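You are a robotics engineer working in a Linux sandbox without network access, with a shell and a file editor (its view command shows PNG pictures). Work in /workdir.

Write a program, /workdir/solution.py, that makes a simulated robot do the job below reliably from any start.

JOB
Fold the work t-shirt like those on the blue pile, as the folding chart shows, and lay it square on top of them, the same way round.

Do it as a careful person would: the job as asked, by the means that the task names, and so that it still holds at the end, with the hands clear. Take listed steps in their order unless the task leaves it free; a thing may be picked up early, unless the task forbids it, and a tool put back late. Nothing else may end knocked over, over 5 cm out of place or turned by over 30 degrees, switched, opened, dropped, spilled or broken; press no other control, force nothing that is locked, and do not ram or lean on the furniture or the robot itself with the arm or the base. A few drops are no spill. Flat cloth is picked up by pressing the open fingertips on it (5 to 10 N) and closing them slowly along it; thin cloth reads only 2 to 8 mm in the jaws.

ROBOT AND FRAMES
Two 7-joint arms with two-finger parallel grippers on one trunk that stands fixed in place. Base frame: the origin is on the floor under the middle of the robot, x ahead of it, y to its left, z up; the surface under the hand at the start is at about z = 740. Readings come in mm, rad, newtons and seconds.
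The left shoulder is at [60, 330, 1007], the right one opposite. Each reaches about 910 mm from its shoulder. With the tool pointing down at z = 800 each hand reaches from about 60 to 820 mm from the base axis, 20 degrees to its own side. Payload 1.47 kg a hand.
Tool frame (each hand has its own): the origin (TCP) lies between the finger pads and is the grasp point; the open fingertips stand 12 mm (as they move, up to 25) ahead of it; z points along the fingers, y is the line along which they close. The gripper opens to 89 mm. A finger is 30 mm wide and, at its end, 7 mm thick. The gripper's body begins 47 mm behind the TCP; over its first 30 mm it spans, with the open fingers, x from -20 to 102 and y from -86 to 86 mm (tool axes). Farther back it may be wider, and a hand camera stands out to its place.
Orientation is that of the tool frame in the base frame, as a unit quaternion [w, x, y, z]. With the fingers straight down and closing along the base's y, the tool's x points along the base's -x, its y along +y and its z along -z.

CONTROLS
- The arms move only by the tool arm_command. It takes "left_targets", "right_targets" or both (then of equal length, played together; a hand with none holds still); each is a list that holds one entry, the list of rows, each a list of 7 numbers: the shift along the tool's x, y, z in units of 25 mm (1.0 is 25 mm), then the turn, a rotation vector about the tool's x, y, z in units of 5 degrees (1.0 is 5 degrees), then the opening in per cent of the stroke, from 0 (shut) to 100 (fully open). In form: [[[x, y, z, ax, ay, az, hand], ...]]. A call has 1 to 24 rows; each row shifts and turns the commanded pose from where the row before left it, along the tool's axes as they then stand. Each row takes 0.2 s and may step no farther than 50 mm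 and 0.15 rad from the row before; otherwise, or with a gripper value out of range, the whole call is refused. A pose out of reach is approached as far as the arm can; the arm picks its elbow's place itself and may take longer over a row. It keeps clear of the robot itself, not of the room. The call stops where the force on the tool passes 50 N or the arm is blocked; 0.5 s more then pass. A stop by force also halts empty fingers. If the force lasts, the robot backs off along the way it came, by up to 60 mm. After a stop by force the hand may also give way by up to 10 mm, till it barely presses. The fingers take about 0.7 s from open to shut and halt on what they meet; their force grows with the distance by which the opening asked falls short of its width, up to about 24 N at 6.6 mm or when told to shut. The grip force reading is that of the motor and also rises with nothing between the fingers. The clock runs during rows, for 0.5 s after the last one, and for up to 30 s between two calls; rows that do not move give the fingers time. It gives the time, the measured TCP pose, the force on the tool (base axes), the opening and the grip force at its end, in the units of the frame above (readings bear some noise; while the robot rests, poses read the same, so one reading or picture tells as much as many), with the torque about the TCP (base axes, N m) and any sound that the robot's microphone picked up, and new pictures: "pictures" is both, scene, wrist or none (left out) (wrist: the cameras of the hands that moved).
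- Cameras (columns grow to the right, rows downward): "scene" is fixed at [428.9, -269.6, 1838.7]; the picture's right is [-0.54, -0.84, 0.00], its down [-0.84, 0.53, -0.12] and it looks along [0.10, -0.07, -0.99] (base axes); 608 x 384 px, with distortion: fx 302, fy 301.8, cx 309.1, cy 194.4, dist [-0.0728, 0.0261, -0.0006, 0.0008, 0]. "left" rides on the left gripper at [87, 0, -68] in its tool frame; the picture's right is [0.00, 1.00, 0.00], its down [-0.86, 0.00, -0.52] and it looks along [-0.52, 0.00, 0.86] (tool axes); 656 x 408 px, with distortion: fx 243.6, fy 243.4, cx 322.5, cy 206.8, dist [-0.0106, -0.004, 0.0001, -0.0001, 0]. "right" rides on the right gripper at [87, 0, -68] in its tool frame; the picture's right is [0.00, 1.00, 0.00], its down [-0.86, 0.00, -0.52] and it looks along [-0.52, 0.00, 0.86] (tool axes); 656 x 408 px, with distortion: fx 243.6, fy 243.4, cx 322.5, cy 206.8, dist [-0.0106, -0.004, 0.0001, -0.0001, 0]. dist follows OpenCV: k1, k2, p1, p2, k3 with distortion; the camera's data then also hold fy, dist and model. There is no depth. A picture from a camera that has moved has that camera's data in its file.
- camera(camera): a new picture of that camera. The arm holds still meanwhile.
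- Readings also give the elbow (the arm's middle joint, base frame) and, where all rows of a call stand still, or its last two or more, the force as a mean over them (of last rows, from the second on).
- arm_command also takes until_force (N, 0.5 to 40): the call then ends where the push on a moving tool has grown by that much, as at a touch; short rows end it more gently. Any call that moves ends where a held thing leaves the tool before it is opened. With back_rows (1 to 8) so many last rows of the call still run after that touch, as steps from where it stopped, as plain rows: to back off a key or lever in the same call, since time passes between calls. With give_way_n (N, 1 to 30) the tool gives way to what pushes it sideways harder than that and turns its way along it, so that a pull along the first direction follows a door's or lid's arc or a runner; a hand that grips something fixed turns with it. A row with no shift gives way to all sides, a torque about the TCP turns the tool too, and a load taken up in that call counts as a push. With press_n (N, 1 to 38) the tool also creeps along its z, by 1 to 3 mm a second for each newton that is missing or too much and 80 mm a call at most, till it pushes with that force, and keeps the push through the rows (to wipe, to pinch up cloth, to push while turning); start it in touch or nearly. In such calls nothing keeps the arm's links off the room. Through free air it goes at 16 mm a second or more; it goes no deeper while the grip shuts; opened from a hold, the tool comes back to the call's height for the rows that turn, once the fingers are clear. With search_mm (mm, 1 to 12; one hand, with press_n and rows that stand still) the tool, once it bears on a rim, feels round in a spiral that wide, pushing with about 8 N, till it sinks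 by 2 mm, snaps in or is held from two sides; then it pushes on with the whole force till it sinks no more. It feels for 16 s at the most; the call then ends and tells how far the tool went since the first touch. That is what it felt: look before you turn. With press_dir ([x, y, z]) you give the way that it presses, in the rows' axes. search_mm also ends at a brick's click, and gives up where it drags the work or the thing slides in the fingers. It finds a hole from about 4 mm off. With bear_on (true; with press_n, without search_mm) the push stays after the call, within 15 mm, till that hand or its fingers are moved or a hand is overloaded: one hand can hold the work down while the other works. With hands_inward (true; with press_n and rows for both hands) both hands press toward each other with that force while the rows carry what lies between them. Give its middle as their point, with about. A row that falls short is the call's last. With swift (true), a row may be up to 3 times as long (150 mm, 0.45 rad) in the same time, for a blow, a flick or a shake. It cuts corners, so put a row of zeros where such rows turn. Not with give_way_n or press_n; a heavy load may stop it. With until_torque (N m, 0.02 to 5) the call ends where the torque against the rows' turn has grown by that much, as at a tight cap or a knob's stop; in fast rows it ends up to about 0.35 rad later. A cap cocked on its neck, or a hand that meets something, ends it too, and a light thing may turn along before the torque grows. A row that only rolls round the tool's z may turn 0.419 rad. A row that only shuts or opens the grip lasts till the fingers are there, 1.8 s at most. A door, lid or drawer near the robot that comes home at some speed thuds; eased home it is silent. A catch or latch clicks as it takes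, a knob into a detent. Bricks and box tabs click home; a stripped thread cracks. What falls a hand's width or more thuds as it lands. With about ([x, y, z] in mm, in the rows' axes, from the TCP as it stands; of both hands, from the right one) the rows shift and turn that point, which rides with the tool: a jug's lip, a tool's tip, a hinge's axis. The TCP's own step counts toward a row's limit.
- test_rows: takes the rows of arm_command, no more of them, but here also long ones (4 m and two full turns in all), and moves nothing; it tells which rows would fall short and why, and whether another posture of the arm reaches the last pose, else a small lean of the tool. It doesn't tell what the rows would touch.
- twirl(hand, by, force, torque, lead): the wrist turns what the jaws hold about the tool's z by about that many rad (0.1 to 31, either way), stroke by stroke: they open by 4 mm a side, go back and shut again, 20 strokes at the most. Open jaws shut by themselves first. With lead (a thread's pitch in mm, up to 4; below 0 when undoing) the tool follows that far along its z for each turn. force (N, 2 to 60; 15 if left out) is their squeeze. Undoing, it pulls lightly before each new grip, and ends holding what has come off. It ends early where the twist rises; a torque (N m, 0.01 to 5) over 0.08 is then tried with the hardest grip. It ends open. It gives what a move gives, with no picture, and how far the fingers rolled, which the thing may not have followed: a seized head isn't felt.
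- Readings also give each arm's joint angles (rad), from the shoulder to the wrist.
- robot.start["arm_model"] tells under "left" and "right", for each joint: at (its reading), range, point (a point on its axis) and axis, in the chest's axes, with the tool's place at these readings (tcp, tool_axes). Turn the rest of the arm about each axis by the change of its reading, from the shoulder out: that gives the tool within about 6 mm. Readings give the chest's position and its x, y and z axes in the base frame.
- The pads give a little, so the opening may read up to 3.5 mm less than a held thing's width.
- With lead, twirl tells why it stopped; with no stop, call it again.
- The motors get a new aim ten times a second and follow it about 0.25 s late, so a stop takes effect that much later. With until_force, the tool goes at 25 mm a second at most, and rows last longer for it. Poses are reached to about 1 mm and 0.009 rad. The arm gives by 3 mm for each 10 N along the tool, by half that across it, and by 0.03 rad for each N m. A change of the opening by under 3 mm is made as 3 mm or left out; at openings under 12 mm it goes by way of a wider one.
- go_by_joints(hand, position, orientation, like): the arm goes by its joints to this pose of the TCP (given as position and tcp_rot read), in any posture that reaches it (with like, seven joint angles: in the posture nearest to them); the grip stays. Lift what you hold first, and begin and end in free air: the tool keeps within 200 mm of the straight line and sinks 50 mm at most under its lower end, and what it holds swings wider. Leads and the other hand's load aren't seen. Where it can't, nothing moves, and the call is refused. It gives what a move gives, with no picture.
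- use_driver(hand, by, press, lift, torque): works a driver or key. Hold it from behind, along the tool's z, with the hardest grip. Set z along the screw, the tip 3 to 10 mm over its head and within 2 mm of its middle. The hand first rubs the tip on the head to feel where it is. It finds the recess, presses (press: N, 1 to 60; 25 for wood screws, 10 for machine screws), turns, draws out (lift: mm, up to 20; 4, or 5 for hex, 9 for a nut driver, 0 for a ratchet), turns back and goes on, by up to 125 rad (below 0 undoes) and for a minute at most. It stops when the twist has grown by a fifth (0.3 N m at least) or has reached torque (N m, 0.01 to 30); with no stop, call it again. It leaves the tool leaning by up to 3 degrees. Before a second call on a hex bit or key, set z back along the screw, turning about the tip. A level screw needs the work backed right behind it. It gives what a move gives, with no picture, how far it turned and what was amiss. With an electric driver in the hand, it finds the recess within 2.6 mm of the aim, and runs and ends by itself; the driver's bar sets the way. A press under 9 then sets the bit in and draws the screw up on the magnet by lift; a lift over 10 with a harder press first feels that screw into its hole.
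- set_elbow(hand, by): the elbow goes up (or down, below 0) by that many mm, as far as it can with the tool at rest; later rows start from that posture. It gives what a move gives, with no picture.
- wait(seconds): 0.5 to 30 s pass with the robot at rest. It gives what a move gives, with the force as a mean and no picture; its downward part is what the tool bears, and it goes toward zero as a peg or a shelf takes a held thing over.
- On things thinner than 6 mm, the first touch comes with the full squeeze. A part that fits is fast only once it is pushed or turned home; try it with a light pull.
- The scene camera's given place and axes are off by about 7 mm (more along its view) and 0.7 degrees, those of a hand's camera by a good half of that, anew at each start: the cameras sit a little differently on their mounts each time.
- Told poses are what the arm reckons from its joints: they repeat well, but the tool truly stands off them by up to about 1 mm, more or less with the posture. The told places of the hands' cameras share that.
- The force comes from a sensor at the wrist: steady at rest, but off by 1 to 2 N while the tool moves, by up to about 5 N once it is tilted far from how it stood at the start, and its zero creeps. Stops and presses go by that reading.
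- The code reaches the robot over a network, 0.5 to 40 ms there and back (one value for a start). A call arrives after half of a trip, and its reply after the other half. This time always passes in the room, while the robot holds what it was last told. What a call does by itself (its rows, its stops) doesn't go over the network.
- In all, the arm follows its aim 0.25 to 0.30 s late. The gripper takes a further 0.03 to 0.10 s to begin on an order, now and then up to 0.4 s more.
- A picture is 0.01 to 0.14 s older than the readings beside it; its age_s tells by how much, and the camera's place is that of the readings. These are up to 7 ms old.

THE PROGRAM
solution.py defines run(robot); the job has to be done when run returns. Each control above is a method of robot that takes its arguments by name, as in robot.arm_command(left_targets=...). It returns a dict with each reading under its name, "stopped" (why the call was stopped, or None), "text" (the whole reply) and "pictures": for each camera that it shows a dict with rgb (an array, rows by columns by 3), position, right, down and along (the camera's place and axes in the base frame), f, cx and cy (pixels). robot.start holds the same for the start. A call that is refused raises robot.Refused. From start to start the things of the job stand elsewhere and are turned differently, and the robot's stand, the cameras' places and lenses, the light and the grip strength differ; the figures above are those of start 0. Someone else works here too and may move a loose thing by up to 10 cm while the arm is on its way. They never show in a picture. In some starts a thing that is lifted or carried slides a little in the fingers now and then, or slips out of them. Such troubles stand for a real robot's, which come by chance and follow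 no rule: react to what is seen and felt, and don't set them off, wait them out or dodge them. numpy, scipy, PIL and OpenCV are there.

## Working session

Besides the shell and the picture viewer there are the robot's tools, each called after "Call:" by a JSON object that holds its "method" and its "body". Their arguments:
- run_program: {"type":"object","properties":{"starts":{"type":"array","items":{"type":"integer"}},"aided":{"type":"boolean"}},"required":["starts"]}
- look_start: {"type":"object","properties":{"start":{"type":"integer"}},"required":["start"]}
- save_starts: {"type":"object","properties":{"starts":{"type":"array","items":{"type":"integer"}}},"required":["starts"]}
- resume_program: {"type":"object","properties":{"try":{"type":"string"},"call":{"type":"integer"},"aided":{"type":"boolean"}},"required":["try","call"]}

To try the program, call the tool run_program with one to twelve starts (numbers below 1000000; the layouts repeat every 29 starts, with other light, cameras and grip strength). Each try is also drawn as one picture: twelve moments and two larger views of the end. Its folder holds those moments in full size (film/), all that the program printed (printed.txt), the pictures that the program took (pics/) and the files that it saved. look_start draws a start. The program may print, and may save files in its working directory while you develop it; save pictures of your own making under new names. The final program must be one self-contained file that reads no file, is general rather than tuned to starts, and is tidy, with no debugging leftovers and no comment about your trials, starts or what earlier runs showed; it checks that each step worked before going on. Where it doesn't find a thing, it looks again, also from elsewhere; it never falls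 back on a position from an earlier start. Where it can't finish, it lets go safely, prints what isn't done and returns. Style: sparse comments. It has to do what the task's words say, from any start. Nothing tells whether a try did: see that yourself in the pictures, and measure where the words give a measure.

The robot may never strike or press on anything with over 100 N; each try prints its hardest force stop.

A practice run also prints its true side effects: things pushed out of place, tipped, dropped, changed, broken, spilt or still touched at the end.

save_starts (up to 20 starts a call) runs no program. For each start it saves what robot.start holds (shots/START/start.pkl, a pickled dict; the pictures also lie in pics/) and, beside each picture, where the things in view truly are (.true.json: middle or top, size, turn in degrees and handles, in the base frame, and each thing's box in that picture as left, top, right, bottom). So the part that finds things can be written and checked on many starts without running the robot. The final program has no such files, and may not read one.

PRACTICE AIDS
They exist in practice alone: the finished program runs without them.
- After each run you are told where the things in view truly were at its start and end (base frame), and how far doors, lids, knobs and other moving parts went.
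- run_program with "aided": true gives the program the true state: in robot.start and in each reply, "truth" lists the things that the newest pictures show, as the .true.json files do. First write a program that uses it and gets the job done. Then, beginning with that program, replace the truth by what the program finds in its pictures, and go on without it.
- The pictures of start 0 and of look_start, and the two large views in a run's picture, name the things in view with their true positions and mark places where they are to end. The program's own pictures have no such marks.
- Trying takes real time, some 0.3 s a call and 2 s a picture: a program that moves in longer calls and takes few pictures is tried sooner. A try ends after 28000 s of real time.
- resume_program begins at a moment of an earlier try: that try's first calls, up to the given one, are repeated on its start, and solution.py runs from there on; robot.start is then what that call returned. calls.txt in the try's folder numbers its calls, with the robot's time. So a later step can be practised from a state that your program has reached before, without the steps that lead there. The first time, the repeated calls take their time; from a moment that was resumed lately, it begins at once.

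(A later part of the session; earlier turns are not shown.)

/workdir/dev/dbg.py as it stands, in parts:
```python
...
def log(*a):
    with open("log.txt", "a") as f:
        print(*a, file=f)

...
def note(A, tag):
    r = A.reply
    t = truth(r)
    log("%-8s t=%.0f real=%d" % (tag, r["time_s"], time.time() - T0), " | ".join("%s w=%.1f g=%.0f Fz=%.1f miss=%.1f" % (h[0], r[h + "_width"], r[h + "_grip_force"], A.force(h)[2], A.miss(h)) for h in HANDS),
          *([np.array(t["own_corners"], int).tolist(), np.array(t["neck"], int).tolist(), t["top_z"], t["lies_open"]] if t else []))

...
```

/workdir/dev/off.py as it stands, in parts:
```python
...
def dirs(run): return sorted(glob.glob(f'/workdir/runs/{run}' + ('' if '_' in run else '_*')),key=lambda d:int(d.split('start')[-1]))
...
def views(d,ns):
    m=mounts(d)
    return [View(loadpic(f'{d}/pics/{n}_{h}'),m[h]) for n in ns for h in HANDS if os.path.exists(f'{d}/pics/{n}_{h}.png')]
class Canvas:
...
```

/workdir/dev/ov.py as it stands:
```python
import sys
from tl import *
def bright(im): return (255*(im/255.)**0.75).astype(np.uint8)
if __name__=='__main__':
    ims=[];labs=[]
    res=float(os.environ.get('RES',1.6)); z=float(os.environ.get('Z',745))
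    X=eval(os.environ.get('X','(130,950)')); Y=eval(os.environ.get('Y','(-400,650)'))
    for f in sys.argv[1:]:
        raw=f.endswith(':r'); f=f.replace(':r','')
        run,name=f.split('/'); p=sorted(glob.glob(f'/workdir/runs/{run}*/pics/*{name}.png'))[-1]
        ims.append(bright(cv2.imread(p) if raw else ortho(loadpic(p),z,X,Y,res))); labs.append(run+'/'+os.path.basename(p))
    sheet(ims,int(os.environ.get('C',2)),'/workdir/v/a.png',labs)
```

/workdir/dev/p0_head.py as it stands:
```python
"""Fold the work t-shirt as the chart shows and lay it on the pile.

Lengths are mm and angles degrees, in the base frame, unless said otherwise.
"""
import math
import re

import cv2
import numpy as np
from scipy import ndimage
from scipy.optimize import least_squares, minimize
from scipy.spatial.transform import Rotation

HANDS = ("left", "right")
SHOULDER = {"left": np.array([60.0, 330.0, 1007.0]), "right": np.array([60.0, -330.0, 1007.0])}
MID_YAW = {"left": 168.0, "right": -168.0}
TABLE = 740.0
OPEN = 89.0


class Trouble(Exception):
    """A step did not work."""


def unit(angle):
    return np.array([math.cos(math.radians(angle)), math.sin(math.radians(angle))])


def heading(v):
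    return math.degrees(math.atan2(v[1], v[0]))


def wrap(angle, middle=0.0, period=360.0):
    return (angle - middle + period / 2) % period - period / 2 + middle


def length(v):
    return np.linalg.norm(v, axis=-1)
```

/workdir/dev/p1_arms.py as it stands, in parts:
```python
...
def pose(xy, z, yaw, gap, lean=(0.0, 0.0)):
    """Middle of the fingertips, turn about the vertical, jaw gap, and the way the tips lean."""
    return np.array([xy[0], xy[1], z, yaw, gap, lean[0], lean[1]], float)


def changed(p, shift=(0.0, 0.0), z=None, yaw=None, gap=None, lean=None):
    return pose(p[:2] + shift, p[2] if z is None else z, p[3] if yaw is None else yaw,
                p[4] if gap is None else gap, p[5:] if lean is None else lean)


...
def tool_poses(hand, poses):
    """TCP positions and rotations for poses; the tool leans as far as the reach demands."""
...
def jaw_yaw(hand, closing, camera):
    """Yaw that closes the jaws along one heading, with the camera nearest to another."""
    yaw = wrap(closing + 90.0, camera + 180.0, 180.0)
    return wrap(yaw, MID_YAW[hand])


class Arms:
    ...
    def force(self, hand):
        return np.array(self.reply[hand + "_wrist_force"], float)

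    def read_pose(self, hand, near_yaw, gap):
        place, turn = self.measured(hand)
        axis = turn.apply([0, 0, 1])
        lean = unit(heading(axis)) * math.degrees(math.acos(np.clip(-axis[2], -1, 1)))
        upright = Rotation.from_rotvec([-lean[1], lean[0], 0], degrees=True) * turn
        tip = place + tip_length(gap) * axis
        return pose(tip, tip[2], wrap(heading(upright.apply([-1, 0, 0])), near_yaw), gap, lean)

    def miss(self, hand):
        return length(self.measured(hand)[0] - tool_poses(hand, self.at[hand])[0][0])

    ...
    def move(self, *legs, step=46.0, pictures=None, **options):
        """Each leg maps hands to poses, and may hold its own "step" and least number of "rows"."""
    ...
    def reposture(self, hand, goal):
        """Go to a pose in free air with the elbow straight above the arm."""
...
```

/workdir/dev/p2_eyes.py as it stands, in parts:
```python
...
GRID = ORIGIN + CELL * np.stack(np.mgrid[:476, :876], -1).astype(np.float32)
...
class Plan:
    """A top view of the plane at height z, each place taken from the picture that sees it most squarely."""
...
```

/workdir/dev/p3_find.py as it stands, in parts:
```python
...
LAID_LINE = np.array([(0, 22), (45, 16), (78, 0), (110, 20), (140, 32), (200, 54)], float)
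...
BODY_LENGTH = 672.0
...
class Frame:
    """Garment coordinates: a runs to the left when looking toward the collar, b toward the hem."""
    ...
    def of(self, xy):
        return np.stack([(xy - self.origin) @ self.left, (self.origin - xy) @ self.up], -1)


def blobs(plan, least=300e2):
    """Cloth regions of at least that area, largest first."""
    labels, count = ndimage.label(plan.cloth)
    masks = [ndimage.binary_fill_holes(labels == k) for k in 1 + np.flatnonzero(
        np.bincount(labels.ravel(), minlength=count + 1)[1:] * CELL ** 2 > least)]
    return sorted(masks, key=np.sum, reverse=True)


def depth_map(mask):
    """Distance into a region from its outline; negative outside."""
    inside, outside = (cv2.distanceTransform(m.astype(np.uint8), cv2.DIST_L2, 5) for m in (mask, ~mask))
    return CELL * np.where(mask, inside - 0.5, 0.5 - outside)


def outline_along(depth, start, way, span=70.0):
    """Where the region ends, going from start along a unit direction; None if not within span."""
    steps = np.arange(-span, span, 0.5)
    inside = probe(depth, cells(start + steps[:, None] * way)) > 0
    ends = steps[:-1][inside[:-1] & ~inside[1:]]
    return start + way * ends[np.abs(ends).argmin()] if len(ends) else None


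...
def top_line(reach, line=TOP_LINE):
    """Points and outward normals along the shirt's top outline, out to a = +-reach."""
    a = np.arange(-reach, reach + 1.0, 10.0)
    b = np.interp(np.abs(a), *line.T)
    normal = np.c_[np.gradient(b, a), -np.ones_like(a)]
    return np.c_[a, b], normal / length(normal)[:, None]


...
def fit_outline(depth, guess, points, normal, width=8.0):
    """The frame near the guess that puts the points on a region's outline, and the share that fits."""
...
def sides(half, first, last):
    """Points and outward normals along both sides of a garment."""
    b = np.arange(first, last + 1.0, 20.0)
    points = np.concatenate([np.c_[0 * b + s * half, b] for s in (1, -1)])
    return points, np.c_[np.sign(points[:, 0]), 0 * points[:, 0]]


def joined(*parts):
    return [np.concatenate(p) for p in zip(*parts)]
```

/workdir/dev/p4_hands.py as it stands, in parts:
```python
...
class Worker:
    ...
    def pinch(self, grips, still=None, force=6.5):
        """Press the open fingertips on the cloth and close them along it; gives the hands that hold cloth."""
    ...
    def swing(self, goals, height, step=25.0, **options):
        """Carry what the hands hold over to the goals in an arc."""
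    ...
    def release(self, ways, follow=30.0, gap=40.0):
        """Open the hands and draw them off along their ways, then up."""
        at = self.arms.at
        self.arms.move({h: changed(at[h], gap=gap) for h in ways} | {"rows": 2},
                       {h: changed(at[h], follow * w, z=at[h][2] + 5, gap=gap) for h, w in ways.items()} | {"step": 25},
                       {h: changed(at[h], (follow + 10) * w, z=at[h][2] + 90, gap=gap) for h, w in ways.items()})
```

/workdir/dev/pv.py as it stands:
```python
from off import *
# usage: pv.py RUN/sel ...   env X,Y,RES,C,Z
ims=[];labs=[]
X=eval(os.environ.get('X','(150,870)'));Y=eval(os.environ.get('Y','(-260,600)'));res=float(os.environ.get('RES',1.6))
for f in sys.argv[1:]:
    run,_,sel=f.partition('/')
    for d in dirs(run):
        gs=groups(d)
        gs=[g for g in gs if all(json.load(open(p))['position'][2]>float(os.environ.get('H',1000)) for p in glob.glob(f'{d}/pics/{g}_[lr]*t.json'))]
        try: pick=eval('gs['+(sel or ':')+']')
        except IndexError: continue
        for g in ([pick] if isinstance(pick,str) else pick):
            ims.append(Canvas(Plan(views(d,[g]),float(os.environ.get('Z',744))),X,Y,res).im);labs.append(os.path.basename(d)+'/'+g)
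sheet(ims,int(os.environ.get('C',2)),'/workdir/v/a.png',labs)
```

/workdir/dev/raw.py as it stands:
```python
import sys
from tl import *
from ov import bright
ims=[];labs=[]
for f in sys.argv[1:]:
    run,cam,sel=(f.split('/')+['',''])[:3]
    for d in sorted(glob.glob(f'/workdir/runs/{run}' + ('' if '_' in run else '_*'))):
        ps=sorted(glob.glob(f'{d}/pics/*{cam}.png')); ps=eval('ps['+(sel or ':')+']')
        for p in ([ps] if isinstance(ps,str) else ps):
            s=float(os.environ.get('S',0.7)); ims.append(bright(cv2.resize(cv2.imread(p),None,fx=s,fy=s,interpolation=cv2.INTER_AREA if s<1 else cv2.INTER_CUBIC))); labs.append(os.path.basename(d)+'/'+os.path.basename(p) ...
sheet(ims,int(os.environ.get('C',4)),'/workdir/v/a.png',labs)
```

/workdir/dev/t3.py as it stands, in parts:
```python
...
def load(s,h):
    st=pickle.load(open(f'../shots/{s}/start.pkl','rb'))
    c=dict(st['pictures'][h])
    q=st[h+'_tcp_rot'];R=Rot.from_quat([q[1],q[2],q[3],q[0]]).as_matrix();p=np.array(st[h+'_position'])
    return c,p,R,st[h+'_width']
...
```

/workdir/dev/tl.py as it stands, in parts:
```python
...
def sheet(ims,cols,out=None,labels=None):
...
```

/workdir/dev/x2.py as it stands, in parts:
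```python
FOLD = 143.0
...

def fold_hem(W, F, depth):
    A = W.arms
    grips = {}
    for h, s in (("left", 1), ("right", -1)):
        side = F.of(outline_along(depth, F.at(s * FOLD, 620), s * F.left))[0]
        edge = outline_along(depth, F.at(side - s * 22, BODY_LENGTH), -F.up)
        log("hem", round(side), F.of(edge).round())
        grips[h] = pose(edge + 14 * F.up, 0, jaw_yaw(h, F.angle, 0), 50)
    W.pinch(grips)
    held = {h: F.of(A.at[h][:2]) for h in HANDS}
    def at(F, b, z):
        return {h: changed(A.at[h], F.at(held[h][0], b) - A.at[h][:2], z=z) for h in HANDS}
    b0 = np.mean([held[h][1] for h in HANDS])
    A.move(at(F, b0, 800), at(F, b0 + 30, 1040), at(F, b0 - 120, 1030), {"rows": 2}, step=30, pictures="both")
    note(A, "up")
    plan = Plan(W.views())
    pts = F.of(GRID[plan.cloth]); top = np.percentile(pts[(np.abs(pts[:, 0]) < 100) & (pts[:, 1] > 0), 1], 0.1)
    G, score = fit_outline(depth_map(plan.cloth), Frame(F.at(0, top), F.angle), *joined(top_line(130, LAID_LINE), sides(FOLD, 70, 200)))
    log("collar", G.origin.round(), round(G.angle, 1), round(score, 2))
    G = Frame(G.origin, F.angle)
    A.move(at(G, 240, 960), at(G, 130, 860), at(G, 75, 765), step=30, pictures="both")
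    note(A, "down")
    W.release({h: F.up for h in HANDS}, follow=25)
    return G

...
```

```bash
cd /workdir/dev && cat ../runs/019_start22/log.txt | cut -c1-200; RES=1.5 python3 pv.py 019
```

```text
half [551. 486.] 87.7 0.98
edge [235. 620.]
   touch {'left': (np.float64(6.5), np.float64(1.1)), 'right': (np.float64(4.6), np.float64(1.4))}
shut     t=101 real=169 l w=3.8 g=8 Fz=5.9 miss=2.2 | r w=3.1 g=7 Fz=7.9 miss=2.1 [[609, -158, 759], [323, -149, 741], [262, 323, 741], [543, 317, 762]] [548, 465, 742] 770.0 0.72
over     t=104 real=181 l w=3.8 g=8 Fz=1.0 miss=1.5 | r w=3.1 g=7 Fz=0.5 miss=0.4 [[609, -158, 759], [418, -160, 746], [300, 345, 752], [543, 317, 762]] [548, 466, 742] 780.0 0.6
sleeve 259 171
   touch {'left': (np.float64(2.7), np.float64(1.3))}
shut     t=114 real=212 l w=3.5 g=12 Fz=9.7 miss=2.1 | r w=88.5 g=0 Fz=0.1 miss=0.7 [[609, -158, 759], [406, -163, 746], [320, 352, 751], [543, 317, 762]] [548, 466, 742] 779.0 0.6
flip     t=118 real=233 l w=3.5 g=11 Fz=0.3 miss=1.0 | r w=88.5 g=0 Fz=0.2 miss=0.8 [[609, -158, 759], [407, -163, 746], [598, 341, 762], [561, 314, 750]] [548, 466, 742] 775.0 0.55
strip [558. 485.] 86.1 0.85
hem 145 [123. 672.]
hem -141 [-119.  671.]
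  ! t=127.1 left hand out of reach, approached as far as the arm can: row 11 (row 11: the arm would meet the other arm; short by 36.0 mm and 0.105 rad)
  ! t=129.0 left hand out of reach, approached as far as the arm can: row 1 (row 1: the arm would meet the other arm; short by 37.0 mm and 0.087 rad)
   touch {'left': (np.float64(5.6), np.float64(2.8)), 'right': (np.float64(5.0), np.float64(3.5))}
shut     t=134 real=276 l w=4.5 g=28 Fz=4.3 miss=2.6 | r w=6.6 g=11 Fz=6.7 miss=6.0 [[606, -172, 764], [405, -164, 761], [608, 336, 758], [559, 313, 755]] [548, 466, 742] 770.0 0.55
  ! t=135.6 left hand out of reach, approached as far as the arm can: row 5 (row 5: the arm would meet the other arm; short by 20.0 mm and 0.0 rad)
  ! t=136.6 left hand out of reach, approached as far as the arm can: row 1 (row 1: the arm would meet the other arm; short by 4.0 mm and 0.0 rad)
  ! t=137.5 left hand out of reach, approached as far as the arm can: row 1 (row 1: the arm would meet the other arm; short by 34.0 mm and 0.0 rad)
  ! t=138.5 left hand out of reach, approached as far as the arm can: row 1 (row 1: the arm would meet the other arm; short by 19.0 mm and 0.0 rad)
  ! t=139.4 left hand out of reach, approached as far as the arm can: row 1 (row 1: the arm would meet the other arm; short by 34.0 mm and 0.0 rad)
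  ! t=141.2 right hand out of reach, approached as far as the arm can: row 3 (row 3: the arm would meet the other arm; short by 11.0 mm and 0.0 rad)
```

View /workdir/v/a.png

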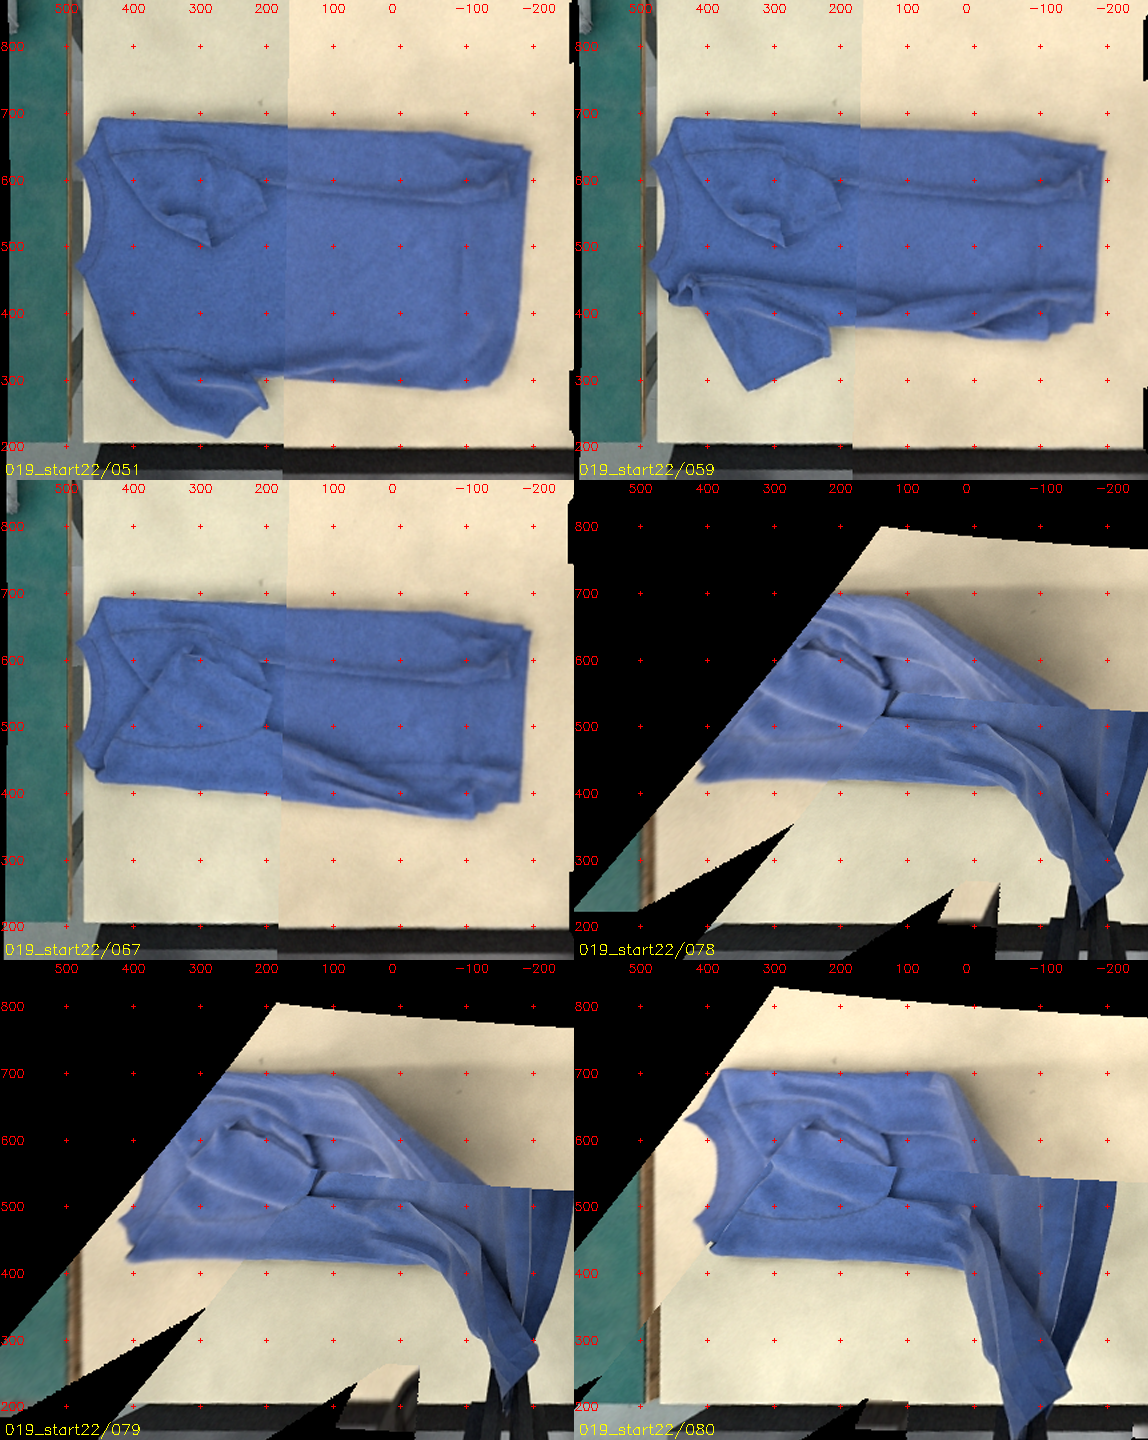

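```bash
cd /workdir/dev && cat > t7.py <<'E'
from off import *
ims=[];labs=[]
for run,g in (("014_start22","018"),("019_start22","051"),("019_start22","059"),("019_start22","067")):
    d=dirs(run)[0]
    c=Canvas(Plan(views(d,[g])),(220,500),(-230,260),0.8)
    im=c.im.astype(np.float32); im=np.clip(im+2.0*(cv2.GaussianBlur(im,(0,0),2)-cv2.GaussianBlur(im,(0,0),14)),0,255).astype(np.uint8)
    ims.append(im);labs.append(g)
sheet(ims,2,'/workdir/v/a.png',labs)
E
python3 t7.py; grep -o '"size[^]]*]' ../shots/22/pics/*scene.true.json | head -3; python3 -c "
import json,glob
t=json.load(open(glob.glob('/workdir/shots/22/pics/*scene.true.json')[0]));t=t['things'] if isinstance(t,dict) else t
print([x for x in t if 'shirt' in x['name']][:2])"
```

```text
[{'name': 'work t-shirt', 'centre': [447.0, -110.0, 751.0], 'corners': [[545.0, -422.0, 742.0], [615.0, 57.0, 742.0], [303.0, 184.0, 742.0], [305.0, -253.0, 747.0]], 'top_z': 796.0, 'own_corners': [[600.0, -95.0, 766.0], [351.0, -1.0, 790.0], [562.0, -402.0, 741.0], [329.0, 193.0, 741.0]], 'lies_open': 0.47, 'neck': [624.0, -25.0, 742.0], 'box': [84, 182, 294, 319]}]
```

View /workdir/v/a.png

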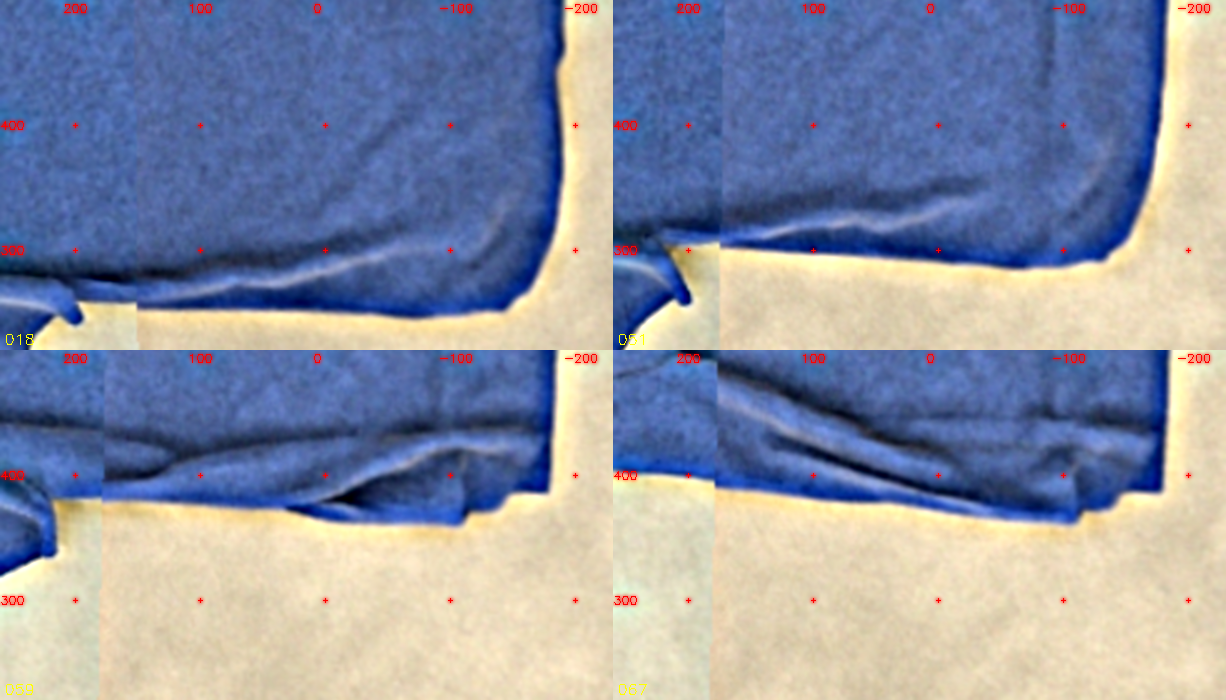

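```bash
cd /workdir/dev && grep -h -E "^(hang|look)" ../runs/014*/log.txt | sed 's/ t=.*miss=[0-9.]* \[/ [/' ; C=3 RES=2 python3 pv.py 014/-1
```

```text
hang     [[334, -119, 1256], [371, -97, 1010], [300, -96, 1218], [763, -95, 1232]] [540, -181, 1337] 1382.0 0.17
hang     [[673, -124, 780], [312, -147, 762], [242, -173, 1234], [759, -211, 1273]] [505, -220, 1363] 1413.0 0.1
look     [[664, -110, 742], [278, -137, 757], [269, 317, 741], [724, 288, 760]] [495, 485, 742] 779.0 0.86
hang     [[704, -139, 761], [310, -121, 760], [220, -194, 1239], [663, -131, 1235]] [492, -251, 1342] 1379.0 0.13
look     [[713, -143, 742], [299, -131, 742], [239, 326, 742], [740, 327, 741]] [489, 475, 746] 780.0 0.84
hang     [[705, -155, 759], [281, -147, 754], [219, -163, 1235], [711, -136, 1237]] [491, -243, 1325] 1379.0 0.12
look     [[704, -132, 742], [288, -156, 742], [250, 309, 741], [709, 317, 741]] [491, 462, 742] 774.0 0.88
hang     [[720, -161, 774], [301, -157, 759], [257, -144, 1237], [748, -160, 1258]] [500, -232, 1346] 1391.0 0.11
look     [[719, -133, 748], [293, -129, 742], [241, 347, 741], [741, 295, 755]] [495, 478, 742] 772.0 0.85
hang     [[719, -115, 775], [264, -127, 776], [201, -114, 1283], [780, -117, 1295]] [494, -201, 1289] 1380.0 0.14
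```

View /workdir/v/a.png

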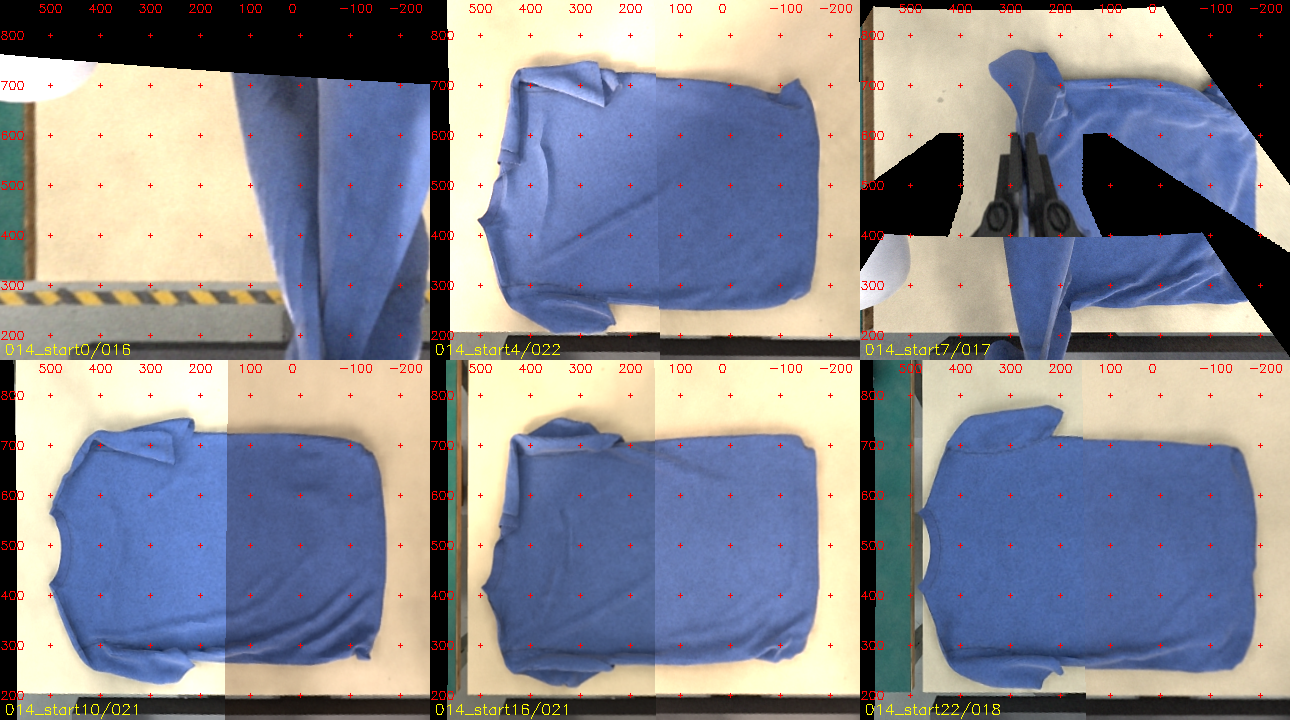

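```bash
cd /workdir/dev && sed -n 8,18p ../runs/019_start22/calls.txt | tr '\n' ';'; python3 - <<'E'
s=open('x2.py').read()
s=s[:s.index("def fold_hem(")]
s+='''
def tuck_in(W, F, a, b, hand, to):
    A = W.arms
    s = np.sign(a); out = s * F.left
    W.pinch({hand: pose(F.at(a - s * 2, b), 0, jaw_yaw(hand, heading(out), 90), 40)})
    W.swing({hand: changed(A.at[hand], -(abs(a) - to) * out, z=TABLE + 15)}, 0.3 * (abs(a) - to))
    note(A, "tuck")
    W.release({hand: -out}, follow=25)

def fold_hem(W, F, depth):
    A = W.arms
    grips = {}
    for h, s in (("left", -1), ("right", 1)):
        side = F.of(outline_along(depth, F.at(s * FOLD, 645), s * F.left))[0]
        edge = outline_along(depth, F.at(side - s * 25, BODY_LENGTH), -F.up)
        log("hem", round(side), F.of(edge).round())
        grips[h] = pose(edge + 14 * F.up, 0, jaw_yaw(h, F.angle, 0 if h == "left" else 180), 50, (16, 0) if h == "left" else (0, 0))
        grips[h][3] = {"left": 180, "right": -180}[h] + F.angle - 90
    W.pinch(grips)
    held = {h: F.of(A.at[h][:2]) for h in HANDS}
    def at(F, b, z):
        return {h: changed(A.at[h], F.at(held[h][0], b) - A.at[h][:2], z=z, lean=(0, 0)) for h in HANDS}
    b0 = np.mean([held[h][1] for h in HANDS])
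    A.move(at(F, b0, 800), at(F, b0 + 30, 1090), at(F, b0 - 170, 1020), {"rows": 2}, step=30, pictures="both")
    note(A, "up")
    plan = Plan(W.views())
    pts = F.of(GRID[plan.cloth]); top = np.percentile(pts[(np.abs(pts[:, 0]) < 100) & (pts[:, 1] > 0), 1], 0.1)
    G, score = fit_outline(depth_map(plan.cloth), Frame(F.at(0, top), F.angle), *joined(top_line(130, LAID_LINE), sides(FOLD, 70, 200)))
    log("collar", G.origin.round(), round(G.angle, 1), round(score, 2))
    G = Frame(G.origin, F.angle)
    A.move(at(G, 220, 950), at(G, 130, 860), at(G, 75, 765), step=30, pictures="both")
    note(A, "down")
    W.release({h: F.up for h in HANDS}, follow=25)
    return G

def run(robot):
    W = Worker(robot)
    F = Frame((552, 486), 87.2)
    look = lambda: Plan(W.look(F.at(0, 200), F.at(0, 560)))
    tuck_in(W, F, *F.of(np.array([365, -95])), "right", 60)
    plan = look()
    depth = depth_map(blobs(plan)[0])
    F, score = fit_outline(depth, F, *joined(top_line(130, LAID_LINE), sides(FOLD, 70, 620)))
    log("strip", F.origin.round(), round(F.angle, 1), round(score, 2))
    G = fold_hem(W, F, depth)
    W.look(G.at(0, 130), G.at(0, 480))
    note(W.arms, "look")
'''
open('x2.py','w').write(s)
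E
./mk.sh p0_head.py p1_arms.py p2_eyes.py p3_find.py p4_hands.py dbg.py x2.py
```

```text
8 19.8 s arm_command;9 21.8 s arm_command;10 27.2 s arm_command;11 30.6 s arm_command;12 36.3 s arm_command;13 38.4 s arm_command;14 42.6 s arm_command;15 49.0 s arm_command;16 50.2 s arm_command;17 52.0 s arm_command;18 54.0 s arm_command;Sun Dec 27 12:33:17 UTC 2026
```

```bash
cd /workdir/dev && sed -n 34,60p ../runs/019_start22/calls.txt | tr '\n' ';' | sed 's/ s arm_command//g'
```

```text
34 94.3;35 97.9;36 99.1;37 101.1;38 103.5;39 105.5;40 108.1;41 111.2;42 112.4;43 114.4;44 118.2;45 120.2;46 122.8;47 127.1;48 129.0;49 130.7;50 131.9;51 134.0;52 135.6;53 136.6;54 137.5;55 138.5;56 139.4;57 141.2;
```

Call:
{"method": "resume_program", "body": {"try": "019_start22", "call": 46, "aided": true}}

```text
start 22: the program ran to its end; ended at 157 s after 13 calls; force stops 0; side effects: none; picture: runs/020_start22/film.png
truly, at the start (base frame, mm): work t-shirt middle [447.0, -110.0, 751.0], its own corners (two of the hem, then the upper outer ends) [[600.0, -95.0, 766.0], [351.0, -1.0, 790.0], [562.0, -402.0, 741.0], [329.0, 193.0, 741.0]], the middle of its top edge [624.0, -25.0, 742.0], 47% lying open
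truly, at the end (base frame, mm): work t-shirt middle [551.0, 98.0, 753.0], its own corners (two of the hem, then the upper outer ends) [[621.0, 256.0, 752.0], [470.0, 221.0, 748.0], [611.0, 155.0, 753.0], [561.0, 128.0, 754.0]], the middle of its top edge [549.0, 283.0, 742.0], 29% lying open
```

```bash
cd /workdir/dev && cat ../runs/020_start22/log.txt | cut -c1-200; RES=1.5 python3 pv.py 020/1:
```

```text
   touch {'right': (np.float64(9.3), np.float64(3.2))}
shut     t=129 real=186 l w=88.9 g=0 Fz=-0.2 miss=0.2 | r w=2.8 g=7 Fz=5.4 miss=3.2 [[609, -158, 759], [396, -157, 746], [608, 337, 758], [559, 313, 755]] [548, 466, 742] 772.0 0.55
tuck     t=131 real=205 l w=88.9 g=0 Fz=-0.3 miss=0.2 | r w=2.8 g=6 Fz=0.9 miss=0.8 [[609, -158, 759], [450, -152, 753], [608, 337, 758], [559, 313, 755]] [548, 466, 742] 775.0 0.51
strip [555. 486.] 87.3 0.86
hem -130 [-105.  674.]
hem 103 [ 78. 676.]
   touch {'left': (np.float64(3.8), np.float64(4.4)), 'right': (np.float64(9.7), np.float64(2.0))}
shut     t=143 real=274 l w=3.1 g=27 Fz=7.4 miss=8.6 | r w=3.1 g=28 Fz=5.4 miss=8.6 [[608, -177, 762], [448, -162, 743], [608, 337, 758], [559, 313, 755]] [548, 466, 742] 783.0 0.52
up       t=148 real=329 l w=2.8 g=28 Fz=-0.3 miss=0.9 | r w=2.4 g=28 Fz=-0.3 miss=0.7 [[612, -7, 1035], [460, 8, 1001], [610, 152, 758], [561, 127, 755]] [549, 283, 742] 1035.0 0.31
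collar [553. 307.] 88.9 0.88
down     t=151 real=367 l w=2.8 g=28 Fz=0.4 miss=0.2 | r w=2.4 g=28 Fz=0.1 miss=1.0 [[630, 229, 779], [470, 225, 747], [611, 156, 752], [561, 128, 754]] [549, 283, 742] 798.0 0.29
look     t=157 real=395 l w=88.5 g=0 Fz=-0.1 miss=0.8 | r w=88.9 g=0 Fz=0.0 miss=1.1 [[621, 256, 752], [470, 221, 748], [611, 155, 753], [561, 128, 754]] [549, 283, 742] 797.0 0.29
```

View /workdir/v/a.png

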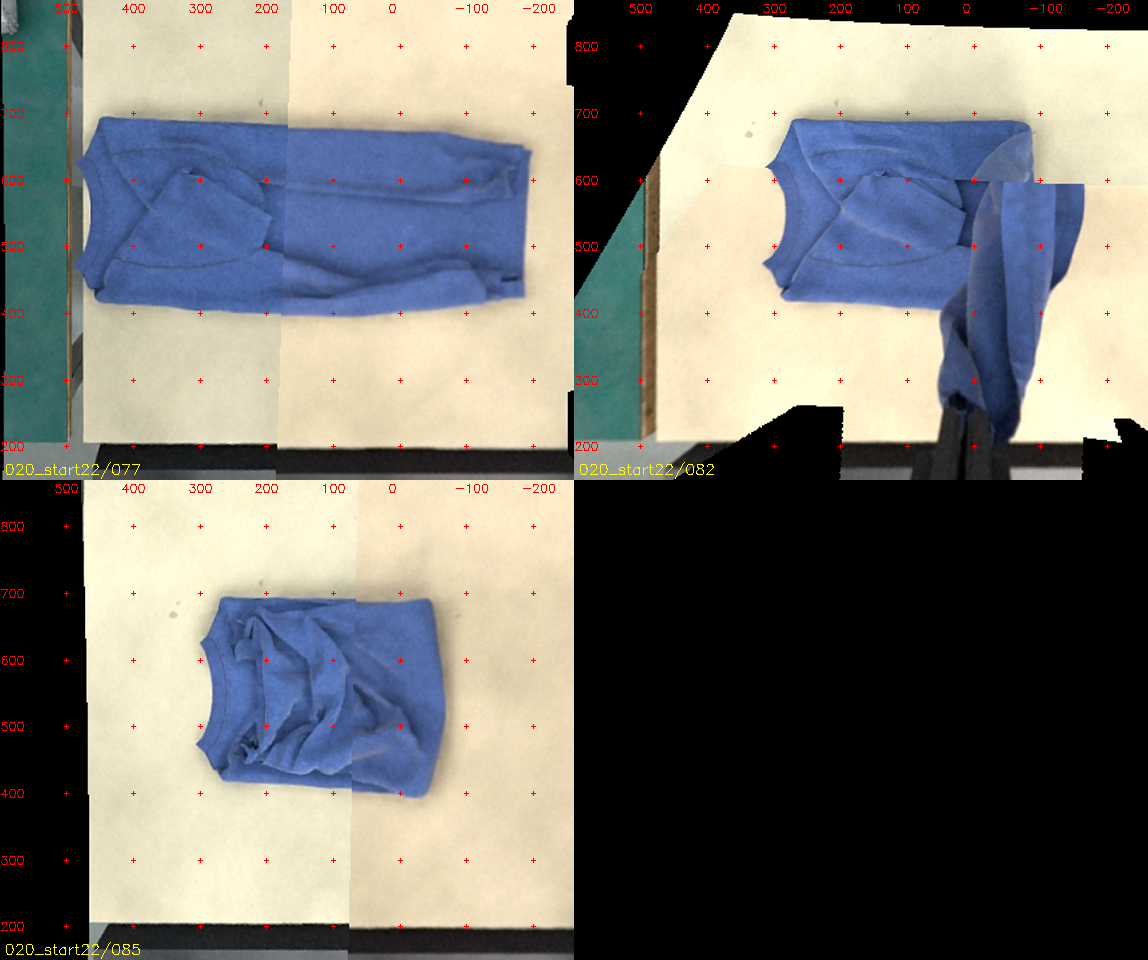

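```bash
cd /workdir/dev && S=1 C=2 python3 raw.py 020/left/2:4 020/right/2:4 020/scene/0:2
```

```text
(no output)
```

View /workdir/v/a.png

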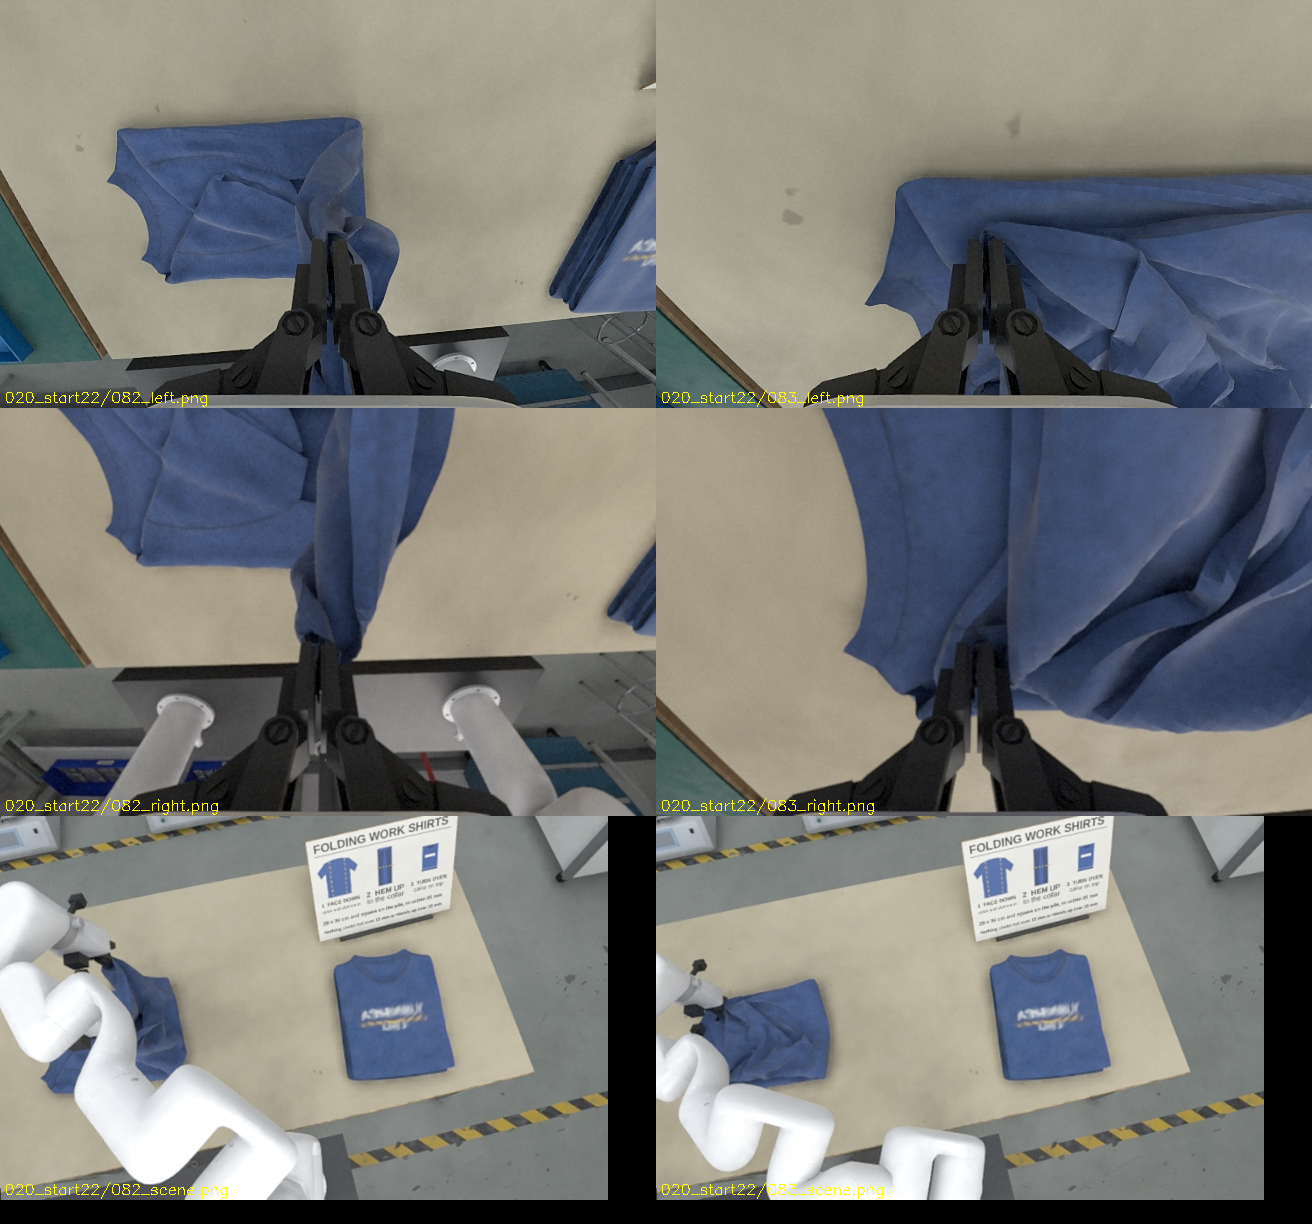

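```bash
cd /workdir/dev && cat > x3.py <<'E'

def grab(W, specs, force=8.0):
    """specs: hand -> (edge point, inward unit, gap, depth of inner finger, rise)"""
    A = W.arms
    grips = {}
    for h, (edge, inward, gap, deep, rise) in specs.items():
        grips[h] = pose(edge + (deep - gap / 2) * inward, TABLE, jaw_yaw(h, heading(inward), 80), gap, inward * math.degrees(math.asin(rise / (gap + 7))))
    def low(h, p):
        axes = tool_poses(h, p)[1][0].as_matrix()
        return 14.0 * abs(axes[2, 0]) + (p[4] / 2 + 7.0) * abs(axes[2, 1])
    floor = {h: TABLE + low(h, g) for h, g in grips.items()}
    A.move({h: changed(g, z=floor[h] + 70) for h, g in grips.items()}, {h: changed(g, z=floor[h] + 30) for h, g in grips.items()} | {"rows": 2})
    free = {h: (A.force(h)[2], np.array(A.reply[h + "_ft_torque"])) for h in grips}
    A.move({h: changed(g, z=floor[h] + 8) for h, g in grips.items()}, {h: changed(g, z=floor[h] - 1.5) for h, g in grips.items()} | {"rows": 2})
    push = {h: A.force(h)[2] - free[h][0] for h in grips}
    for h in grips:
        tq = np.array(A.reply[h + "_ft_torque"]) - free[h][1]
        inward = specs[h][1]
        log("  ", h, specs[h][2:], "push %.1f z %.1f arm %.0f" % (push[h], A.read_pose(h, 0, grips[h][4])[2] - floor[h], 1000 * (tq[0] * inward[1] - tq[1] * inward[0]) / max(push[h], 0.5)))
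    level = {h: TABLE - 1.5 + np.clip(0.3 * (push[h] - force), -3.0, 8.0) for h in grips}
    legs = []
    for k, share in enumerate([1, 0.8, 0.6, 0.4, 0.2, 0, 0, 0]):
        shut = {h: changed(g, specs[h][1] * (1 - share) * g[4] / 2, yaw=g[3] + 1.5 * (k % 2), gap=share * g[4]) for h, g in grips.items()}
        legs.append({h: changed(p, z=level[h] + low(h, p)) for h, p in shut.items()})
    A.move(*legs)
    log("     shut", {h: (A.gap(h), round(A.force(h)[2] - free[h][0], 1), round(A.read_pose(h, 0, 0)[2] - TABLE, 1)) for h in grips})
    A.move({h: changed(A.at[h], z=TABLE + 50) for h in grips}, step=20, pictures="wrist")
    log("     up", {h: A.gap(h) for h in grips})
    A.move({h: changed(A.at[h], -specs[h][1] * 15, z=TABLE + 6) for h in grips}, step=20)
    W.release({h: -specs[h][1] for h in grips}, follow=20)

def run(robot):
    W = Worker(robot)
    depth = depth_map(blobs(Plan(W.views()))[0])
    far = lambda y: (outline_along(depth, np.array([680, y]), unit(0)), unit(180))
    hem = lambda x: (outline_along(depth, np.array([x, -190]), unit(-90)), unit(90))
    grab(W, {"left": (*far(400), 50, 40, 7), "right": (*far(-90), 50, 40, 4)})
    grab(W, {"left": (*far(290), 70, 60, 7), "right": (*hem(620), 50, 40, 5)})
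    grab(W, {"left": (*far(170), 50, 40, 10), "right": (*hem(530), 50, 40, 2.5)})
    grab(W, {"left": (*far(70), 50, 30, 6), "right": (*hem(430), 70, 60, 5)})
    W.look((550, 280), (550, -80))
E
./mk.sh p0_head.py p1_arms.py p2_eyes.py p3_find.py p4_hands.py dbg.py x3.py
```

```text
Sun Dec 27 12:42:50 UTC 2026
```

Call:
{"method": "resume_program", "body": {"try": "019_start22", "call": 46}}

```text
start 22: the program ran to its end; ended at 169 s after 25 calls; force stops 0; side effects: none; picture: runs/021_start22/film.png
truly, at the start (base frame, mm): work t-shirt middle [447.0, -110.0, 751.0], its own corners (two of the hem, then the upper outer ends) [[600.0, -95.0, 766.0], [351.0, -1.0, 790.0], [562.0, -402.0, 741.0], [329.0, 193.0, 741.0]], the middle of its top edge [624.0, -25.0, 742.0], 47% lying open
truly, at the end (base frame, mm): work t-shirt middle [543.0, 170.0, 748.0], its own corners (two of the hem, then the upper outer ends) [[593.0, -154.0, 750.0], [425.0, -165.0, 766.0], [612.0, 333.0, 758.0], [562.0, 311.0, 756.0]], the middle of its top edge [554.0, 466.0, 742.0], 53% lying open
```

```bash
cd /workdir/dev && cat ../runs/021_start22/log.txt | sed 's/np.float64//g' | cut -c1-200; S=0.6 C=4 python3 raw.py 021/left/1:5 021/right/1:5
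```

```text
   left (50, 40, 7) push 2.5 z -0.1 arm -24
   right (50, 40, 4) push 2.9 z 0.4 arm 52
     shut {'left': (4.9, (7.5), (3.9)), 'right': (5.9, (8.5), (4.0))}
     up {'left': 4.9, 'right': 5.2}
   left (70, 60, 7) push 2.8 z -0.4 arm -25
   right (50, 40, 5) push 3.6 z 0.5 arm 28
     shut {'left': (6.6, (7.8), (4.3)), 'right': (3.8, (10.6), (4.5))}
     up {'left': 6.3, 'right': 3.8}
   left (50, 40, 10) push 2.6 z 0.1 arm -27
   right (50, 40, 2.5) push 3.5 z 0.4 arm 6
     shut {'left': (6.3, (8.2), (3.9)), 'right': (3.5, (7.7), (2.2))}
     up {'left': 3.8, 'right': 3.5}
   left (50, 30, 6) push 2.1 z 0.5 arm -24
   right (70, 60, 5) push 4.6 z 0.9 arm 26
     shut {'left': (3.8, (8.8), (4.2)), 'right': (6.3, (15.2), (5.1))}
     up {'left': 3.8, 'right': 6.3}
```

View /workdir/v/a.png

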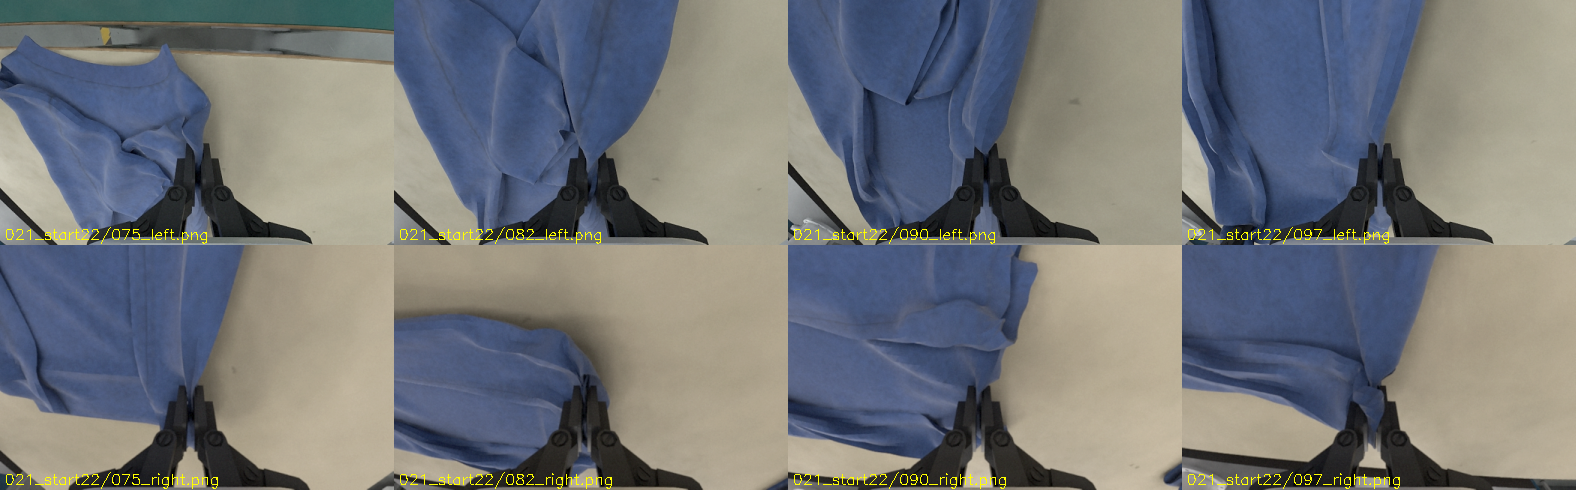

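```bash
cd /workdir/dev && cat > x3.py <<'E'
def run(robot):
    W = Worker(robot); A = W.arms
    A.move({h: changed(A.at[h], z=1150) for h in HANDS})
    A.reposture("right", pose((480, -560), 1190, -90, OPEN, (0, 14)))
    A.reposture("left", pose((520, 420), 1190, 270, OPEN, (0, 14)))
    for yaw in (-90, -270):
      for lean in ((0, 0), (8, 0), (0, 15)):
        for x, y in ((265, -135), (265, -80)):
            A.move({"right": pose((490, -95), 1000, yaw, 60)})
            try:
                A.move({"right": pose((x, y), 850, yaw, 60, lean)}, {"right": pose((x, y), 747, yaw, 60, lean)})
            except Trouble as e:
                log(e)
            log(yaw, lean, x, y, round(A.miss("right"), 1), A.reply["right_joint angles"], A.reply["right_elbow"])
            A.move({"right": pose((x + 30, y), 850, yaw, 60, lean)})
E
./mk.sh p0_head.py p1_arms.py p2_eyes.py p3_find.py p4_hands.py dbg.py x3.py
```

```text
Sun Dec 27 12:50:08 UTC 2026
```

Call:
{"method": "run_program", "body": {"starts": [0]}}

```text
start 0: the program ran to its end; ended at 91 s after 40 calls; force stops 0; side effects: none; picture: runs/022_start0/film.png
truly, at the start (base frame, mm): work t-shirt middle [579.0, -48.0, 751.0], its own corners (two of the hem, then the upper outer ends) [[728.0, -12.0, 766.0], [469.0, 47.0, 790.0], [733.0, -321.0, 741.0], [420.0, 236.0, 741.0]], the middle of its top edge [742.0, 61.0, 742.0], 47% lying open; folded work t-shirt middle [526.0, -617.0, 789.0], turned -86.0 degrees; folded work t-shirt middle [541.0, -610.0, 769.0], turned -85.0 degrees; folded work t-shirt middle [535.0, -609.0, 749.0], turned -88.0 degrees
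truly, at the end (base frame, mm): work t-shirt middle [579.0, -48.0, 751.0], its own corners (two of the hem, then the upper outer ends) [[728.0, -12.0, 766.0], [469.0, 47.0, 790.0], [733.0, -321.0, 741.0], [420.0, 236.0, 741.0]], the middle of its top edge [742.0, 61.0, 742.0], 47% lying open
```

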